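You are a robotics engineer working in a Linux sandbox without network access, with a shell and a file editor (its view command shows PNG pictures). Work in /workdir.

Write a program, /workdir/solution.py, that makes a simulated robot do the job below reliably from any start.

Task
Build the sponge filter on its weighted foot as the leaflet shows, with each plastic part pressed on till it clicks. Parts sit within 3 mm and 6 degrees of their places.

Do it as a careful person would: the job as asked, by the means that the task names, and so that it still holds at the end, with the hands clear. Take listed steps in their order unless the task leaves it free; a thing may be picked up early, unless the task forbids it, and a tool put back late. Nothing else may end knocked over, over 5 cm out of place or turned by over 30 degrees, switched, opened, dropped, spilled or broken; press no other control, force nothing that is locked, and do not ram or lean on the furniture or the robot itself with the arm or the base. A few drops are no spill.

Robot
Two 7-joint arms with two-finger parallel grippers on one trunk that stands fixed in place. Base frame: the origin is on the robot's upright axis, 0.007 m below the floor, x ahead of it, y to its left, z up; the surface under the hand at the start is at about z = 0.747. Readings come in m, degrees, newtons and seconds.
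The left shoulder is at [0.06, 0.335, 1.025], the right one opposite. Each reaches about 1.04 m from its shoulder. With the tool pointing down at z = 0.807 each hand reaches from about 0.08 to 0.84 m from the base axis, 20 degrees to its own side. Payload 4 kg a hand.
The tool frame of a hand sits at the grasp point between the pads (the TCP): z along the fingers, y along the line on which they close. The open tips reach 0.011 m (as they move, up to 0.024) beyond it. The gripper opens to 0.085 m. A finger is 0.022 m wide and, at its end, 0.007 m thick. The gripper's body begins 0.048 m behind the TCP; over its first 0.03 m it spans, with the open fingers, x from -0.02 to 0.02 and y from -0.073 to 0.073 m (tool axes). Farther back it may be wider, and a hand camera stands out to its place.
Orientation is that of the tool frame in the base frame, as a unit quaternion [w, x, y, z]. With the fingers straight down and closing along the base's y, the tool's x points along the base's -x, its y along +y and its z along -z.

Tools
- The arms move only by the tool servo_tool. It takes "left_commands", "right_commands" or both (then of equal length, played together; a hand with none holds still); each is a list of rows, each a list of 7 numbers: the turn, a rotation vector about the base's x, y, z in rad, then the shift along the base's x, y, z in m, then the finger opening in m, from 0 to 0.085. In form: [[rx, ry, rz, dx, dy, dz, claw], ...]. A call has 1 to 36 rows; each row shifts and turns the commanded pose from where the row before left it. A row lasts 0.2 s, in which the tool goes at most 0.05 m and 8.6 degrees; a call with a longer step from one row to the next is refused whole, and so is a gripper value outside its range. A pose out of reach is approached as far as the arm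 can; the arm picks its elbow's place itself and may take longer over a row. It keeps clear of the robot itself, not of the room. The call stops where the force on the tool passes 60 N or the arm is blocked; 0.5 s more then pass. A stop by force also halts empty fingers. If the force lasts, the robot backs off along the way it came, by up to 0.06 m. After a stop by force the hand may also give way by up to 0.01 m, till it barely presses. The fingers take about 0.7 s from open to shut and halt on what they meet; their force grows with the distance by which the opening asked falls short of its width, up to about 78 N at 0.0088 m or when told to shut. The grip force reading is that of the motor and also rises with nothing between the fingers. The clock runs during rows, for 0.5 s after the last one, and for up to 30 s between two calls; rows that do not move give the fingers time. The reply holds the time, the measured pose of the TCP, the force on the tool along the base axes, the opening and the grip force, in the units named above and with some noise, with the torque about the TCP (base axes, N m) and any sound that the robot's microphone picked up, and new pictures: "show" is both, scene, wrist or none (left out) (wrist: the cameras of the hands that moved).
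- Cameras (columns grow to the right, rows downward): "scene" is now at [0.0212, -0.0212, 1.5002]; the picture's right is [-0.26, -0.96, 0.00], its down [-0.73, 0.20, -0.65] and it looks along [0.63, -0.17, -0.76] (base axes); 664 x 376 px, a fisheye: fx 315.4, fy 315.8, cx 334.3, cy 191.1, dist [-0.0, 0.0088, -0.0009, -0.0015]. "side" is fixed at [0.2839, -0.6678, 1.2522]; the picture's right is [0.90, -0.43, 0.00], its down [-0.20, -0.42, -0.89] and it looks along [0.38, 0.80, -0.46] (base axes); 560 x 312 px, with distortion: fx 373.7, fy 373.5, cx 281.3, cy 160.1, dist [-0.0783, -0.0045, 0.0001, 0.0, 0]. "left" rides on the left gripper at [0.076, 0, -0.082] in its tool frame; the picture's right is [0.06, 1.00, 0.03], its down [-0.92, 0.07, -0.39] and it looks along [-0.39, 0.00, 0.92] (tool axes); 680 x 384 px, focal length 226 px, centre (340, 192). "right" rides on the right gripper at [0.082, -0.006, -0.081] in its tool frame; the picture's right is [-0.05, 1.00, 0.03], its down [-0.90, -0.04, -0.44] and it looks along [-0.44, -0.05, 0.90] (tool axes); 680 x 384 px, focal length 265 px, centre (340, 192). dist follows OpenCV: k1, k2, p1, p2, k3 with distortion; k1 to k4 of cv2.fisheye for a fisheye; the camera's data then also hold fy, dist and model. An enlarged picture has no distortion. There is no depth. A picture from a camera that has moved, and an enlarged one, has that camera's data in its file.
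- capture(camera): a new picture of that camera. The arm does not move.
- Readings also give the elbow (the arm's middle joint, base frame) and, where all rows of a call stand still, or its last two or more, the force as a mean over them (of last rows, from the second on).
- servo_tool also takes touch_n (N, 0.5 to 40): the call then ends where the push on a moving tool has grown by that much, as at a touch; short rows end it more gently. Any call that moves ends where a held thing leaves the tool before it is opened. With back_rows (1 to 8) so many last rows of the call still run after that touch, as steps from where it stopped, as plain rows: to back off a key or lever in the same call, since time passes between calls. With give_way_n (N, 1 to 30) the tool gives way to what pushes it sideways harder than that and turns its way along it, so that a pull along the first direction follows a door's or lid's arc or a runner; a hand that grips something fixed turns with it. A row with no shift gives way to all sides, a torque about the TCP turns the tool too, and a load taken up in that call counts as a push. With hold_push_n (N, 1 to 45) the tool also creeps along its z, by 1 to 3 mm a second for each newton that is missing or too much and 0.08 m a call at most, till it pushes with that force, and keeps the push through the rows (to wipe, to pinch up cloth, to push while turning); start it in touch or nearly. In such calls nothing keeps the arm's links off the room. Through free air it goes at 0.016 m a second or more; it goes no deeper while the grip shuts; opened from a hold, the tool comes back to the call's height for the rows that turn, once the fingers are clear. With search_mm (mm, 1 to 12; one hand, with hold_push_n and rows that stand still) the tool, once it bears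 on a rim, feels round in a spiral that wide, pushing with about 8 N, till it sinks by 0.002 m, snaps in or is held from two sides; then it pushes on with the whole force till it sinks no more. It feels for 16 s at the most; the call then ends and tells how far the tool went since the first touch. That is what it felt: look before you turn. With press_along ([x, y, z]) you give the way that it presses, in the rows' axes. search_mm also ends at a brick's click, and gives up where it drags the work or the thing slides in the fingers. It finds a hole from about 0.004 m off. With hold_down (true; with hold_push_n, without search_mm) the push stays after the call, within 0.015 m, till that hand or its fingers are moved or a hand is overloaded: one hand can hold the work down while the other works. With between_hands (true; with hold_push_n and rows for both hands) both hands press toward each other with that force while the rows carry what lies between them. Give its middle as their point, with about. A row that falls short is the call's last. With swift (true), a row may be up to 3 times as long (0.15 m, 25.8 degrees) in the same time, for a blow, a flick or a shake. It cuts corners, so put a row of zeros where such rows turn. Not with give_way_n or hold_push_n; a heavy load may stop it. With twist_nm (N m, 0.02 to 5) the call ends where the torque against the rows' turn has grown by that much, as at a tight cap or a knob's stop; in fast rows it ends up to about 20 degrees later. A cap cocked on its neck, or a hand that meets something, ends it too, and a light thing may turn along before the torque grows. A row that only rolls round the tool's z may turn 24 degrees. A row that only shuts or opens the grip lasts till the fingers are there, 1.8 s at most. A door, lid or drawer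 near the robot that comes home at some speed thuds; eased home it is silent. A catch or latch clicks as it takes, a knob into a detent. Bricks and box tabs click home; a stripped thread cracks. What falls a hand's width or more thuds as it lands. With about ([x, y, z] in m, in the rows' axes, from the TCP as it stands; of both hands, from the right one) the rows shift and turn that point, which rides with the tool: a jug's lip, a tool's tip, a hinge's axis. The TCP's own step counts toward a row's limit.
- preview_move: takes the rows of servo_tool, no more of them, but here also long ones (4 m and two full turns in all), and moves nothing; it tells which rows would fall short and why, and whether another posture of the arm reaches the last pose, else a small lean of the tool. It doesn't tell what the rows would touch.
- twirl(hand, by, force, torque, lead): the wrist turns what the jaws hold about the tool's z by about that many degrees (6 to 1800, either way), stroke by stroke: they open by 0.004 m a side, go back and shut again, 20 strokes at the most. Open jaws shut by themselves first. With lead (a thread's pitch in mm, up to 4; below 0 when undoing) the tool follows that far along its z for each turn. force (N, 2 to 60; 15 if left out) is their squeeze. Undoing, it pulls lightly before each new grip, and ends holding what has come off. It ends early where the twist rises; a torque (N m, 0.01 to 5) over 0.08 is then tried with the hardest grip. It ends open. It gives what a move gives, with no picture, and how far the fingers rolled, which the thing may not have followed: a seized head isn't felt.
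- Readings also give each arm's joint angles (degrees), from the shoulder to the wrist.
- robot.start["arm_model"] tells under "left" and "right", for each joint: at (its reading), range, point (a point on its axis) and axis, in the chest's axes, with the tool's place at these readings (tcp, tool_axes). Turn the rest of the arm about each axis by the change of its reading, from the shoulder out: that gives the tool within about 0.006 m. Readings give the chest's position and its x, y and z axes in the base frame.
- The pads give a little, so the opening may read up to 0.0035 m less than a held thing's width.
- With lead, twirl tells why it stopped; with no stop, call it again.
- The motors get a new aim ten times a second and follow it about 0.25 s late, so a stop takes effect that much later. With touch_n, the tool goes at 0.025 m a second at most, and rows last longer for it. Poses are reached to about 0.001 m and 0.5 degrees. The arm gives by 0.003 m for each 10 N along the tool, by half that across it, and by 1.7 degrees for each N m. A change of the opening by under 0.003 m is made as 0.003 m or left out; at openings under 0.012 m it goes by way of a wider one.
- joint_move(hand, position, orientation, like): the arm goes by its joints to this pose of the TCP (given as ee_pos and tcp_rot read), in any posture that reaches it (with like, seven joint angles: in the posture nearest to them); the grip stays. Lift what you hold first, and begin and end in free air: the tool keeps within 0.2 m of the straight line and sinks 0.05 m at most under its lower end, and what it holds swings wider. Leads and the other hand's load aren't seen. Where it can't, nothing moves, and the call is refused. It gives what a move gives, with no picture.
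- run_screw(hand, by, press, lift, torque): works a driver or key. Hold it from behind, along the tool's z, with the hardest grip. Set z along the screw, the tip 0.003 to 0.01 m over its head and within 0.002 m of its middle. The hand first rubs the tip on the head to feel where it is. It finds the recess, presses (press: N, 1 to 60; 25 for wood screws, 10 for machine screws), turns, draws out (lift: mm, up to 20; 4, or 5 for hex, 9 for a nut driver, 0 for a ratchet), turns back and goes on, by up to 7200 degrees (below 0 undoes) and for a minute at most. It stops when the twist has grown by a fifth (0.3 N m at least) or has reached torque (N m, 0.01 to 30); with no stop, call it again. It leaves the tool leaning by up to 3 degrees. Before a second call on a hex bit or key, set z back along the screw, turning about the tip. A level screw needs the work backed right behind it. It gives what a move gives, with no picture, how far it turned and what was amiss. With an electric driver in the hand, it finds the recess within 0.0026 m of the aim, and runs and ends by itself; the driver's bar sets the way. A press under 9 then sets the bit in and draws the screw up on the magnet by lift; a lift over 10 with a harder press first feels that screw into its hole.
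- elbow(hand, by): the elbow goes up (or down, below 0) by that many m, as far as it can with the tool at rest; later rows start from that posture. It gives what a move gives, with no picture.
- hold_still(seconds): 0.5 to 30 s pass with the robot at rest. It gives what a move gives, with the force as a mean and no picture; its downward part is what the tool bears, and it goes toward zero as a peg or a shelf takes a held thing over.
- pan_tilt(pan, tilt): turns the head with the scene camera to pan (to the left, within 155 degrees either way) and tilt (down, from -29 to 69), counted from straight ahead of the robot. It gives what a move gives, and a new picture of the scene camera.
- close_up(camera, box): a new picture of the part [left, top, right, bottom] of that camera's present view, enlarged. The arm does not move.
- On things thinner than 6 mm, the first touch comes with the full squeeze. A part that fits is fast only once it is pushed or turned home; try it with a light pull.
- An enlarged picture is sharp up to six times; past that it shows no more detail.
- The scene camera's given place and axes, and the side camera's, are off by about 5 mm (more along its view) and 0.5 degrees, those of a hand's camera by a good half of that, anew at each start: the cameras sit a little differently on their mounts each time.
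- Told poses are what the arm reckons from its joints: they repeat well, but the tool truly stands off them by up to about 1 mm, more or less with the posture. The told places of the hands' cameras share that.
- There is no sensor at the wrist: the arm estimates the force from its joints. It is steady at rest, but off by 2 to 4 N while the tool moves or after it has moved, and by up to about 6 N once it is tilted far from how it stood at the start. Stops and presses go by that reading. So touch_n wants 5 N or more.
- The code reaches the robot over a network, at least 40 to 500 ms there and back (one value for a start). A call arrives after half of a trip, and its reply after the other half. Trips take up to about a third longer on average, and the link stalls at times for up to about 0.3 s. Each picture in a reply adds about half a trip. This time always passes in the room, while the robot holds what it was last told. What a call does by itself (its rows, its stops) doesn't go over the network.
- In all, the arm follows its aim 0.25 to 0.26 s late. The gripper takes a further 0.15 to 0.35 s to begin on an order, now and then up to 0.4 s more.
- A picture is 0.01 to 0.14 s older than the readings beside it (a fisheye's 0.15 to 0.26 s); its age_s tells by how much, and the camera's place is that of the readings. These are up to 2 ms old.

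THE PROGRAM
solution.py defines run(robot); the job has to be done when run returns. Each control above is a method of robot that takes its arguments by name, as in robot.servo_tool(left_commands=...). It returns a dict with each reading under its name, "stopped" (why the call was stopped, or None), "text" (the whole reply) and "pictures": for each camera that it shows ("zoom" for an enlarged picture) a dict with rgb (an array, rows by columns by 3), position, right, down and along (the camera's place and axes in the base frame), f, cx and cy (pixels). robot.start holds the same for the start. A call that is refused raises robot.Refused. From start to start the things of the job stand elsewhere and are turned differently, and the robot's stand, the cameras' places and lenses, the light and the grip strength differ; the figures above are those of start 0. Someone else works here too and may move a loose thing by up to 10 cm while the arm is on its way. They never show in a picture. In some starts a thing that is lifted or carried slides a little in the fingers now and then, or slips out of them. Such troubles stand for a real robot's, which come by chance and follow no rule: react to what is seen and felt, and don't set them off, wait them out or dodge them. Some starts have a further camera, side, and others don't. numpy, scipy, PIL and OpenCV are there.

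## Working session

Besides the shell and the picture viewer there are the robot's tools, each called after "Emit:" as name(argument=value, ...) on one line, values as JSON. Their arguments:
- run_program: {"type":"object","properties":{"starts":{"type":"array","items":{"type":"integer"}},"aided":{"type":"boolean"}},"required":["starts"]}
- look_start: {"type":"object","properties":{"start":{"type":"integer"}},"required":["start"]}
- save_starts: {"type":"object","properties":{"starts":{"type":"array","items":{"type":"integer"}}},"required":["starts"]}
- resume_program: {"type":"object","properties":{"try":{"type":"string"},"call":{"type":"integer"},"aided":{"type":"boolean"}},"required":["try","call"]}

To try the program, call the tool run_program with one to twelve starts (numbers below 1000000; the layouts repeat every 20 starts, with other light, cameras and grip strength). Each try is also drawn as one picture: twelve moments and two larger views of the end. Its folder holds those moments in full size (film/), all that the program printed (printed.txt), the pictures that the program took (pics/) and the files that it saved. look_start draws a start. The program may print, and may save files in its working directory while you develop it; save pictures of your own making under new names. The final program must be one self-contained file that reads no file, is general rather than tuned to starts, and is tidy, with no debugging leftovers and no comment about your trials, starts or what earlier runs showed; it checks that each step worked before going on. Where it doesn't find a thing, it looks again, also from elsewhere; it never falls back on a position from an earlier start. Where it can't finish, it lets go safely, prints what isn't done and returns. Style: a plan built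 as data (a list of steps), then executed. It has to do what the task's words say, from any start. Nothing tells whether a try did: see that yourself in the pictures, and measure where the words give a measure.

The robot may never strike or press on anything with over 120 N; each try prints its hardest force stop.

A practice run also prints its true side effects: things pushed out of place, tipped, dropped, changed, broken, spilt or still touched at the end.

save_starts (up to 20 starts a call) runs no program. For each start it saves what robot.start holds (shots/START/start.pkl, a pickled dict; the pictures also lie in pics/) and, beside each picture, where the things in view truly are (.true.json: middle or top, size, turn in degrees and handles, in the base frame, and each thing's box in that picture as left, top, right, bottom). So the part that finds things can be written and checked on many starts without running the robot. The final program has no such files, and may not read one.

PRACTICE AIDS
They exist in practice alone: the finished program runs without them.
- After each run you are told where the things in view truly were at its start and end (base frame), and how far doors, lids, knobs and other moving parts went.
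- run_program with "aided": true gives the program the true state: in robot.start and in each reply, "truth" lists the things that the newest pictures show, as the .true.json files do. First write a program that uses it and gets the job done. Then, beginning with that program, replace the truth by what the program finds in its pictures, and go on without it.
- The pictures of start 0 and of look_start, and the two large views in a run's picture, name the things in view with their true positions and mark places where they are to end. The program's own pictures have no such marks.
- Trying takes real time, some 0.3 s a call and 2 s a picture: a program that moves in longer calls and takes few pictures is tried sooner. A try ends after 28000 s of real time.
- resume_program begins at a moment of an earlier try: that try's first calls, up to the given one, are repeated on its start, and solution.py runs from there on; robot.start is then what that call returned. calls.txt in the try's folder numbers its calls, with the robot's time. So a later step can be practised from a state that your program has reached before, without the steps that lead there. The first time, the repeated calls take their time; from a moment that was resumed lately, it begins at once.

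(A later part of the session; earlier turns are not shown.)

View /tmp/footmove.png

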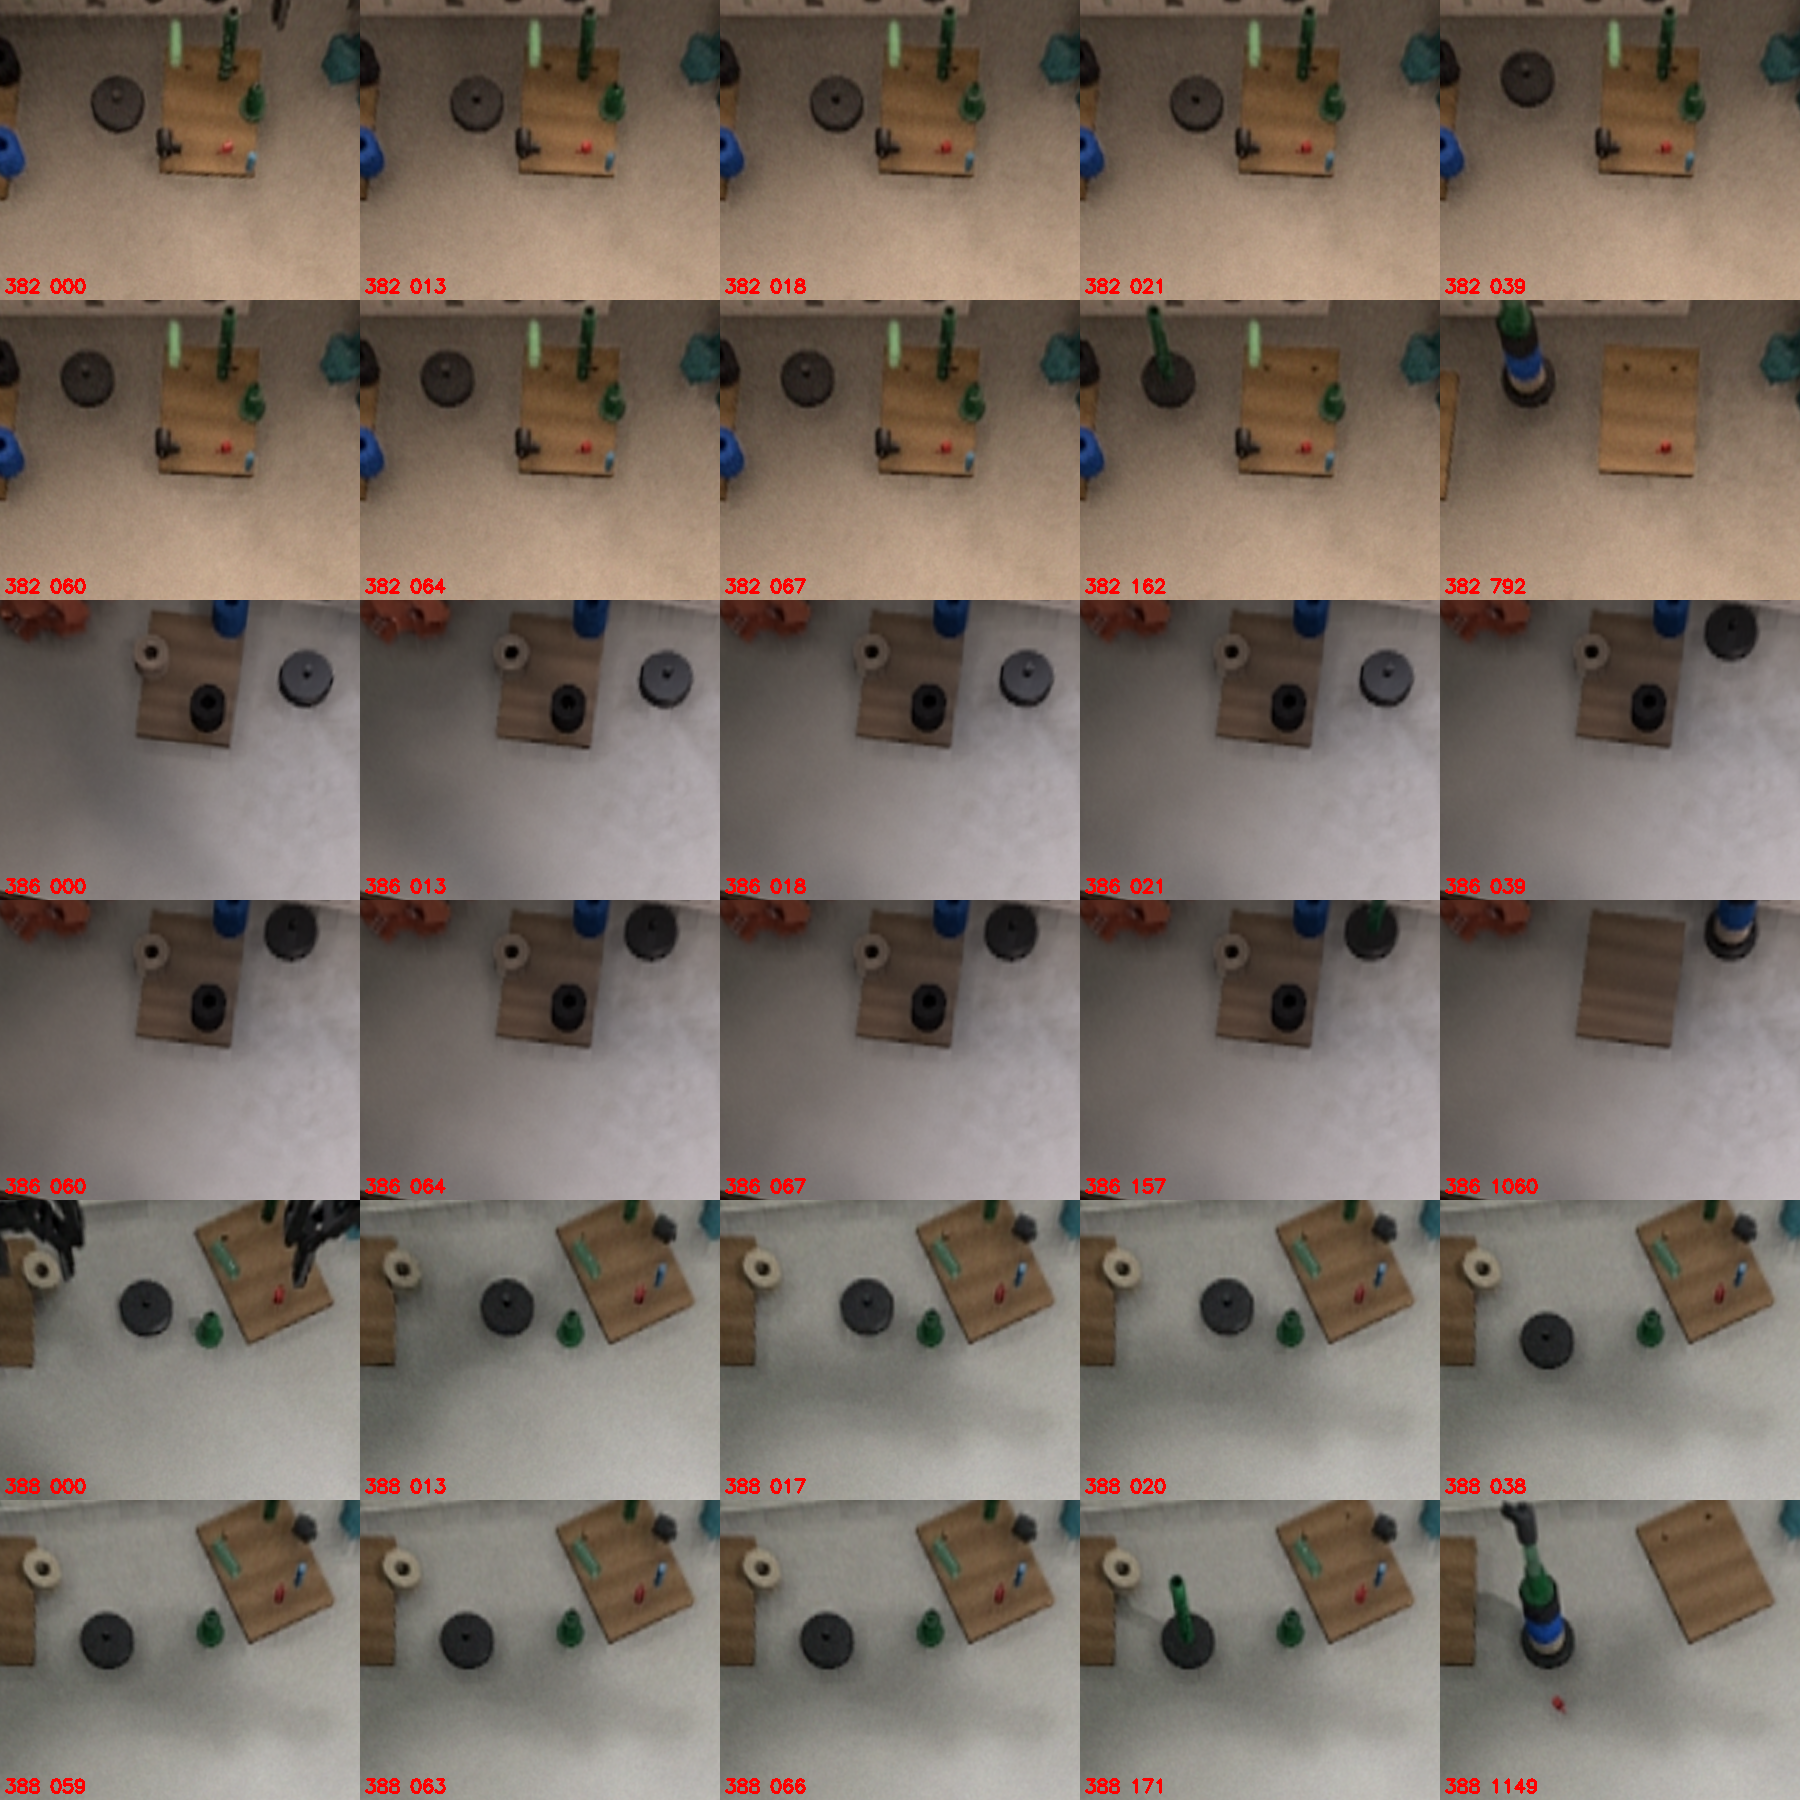

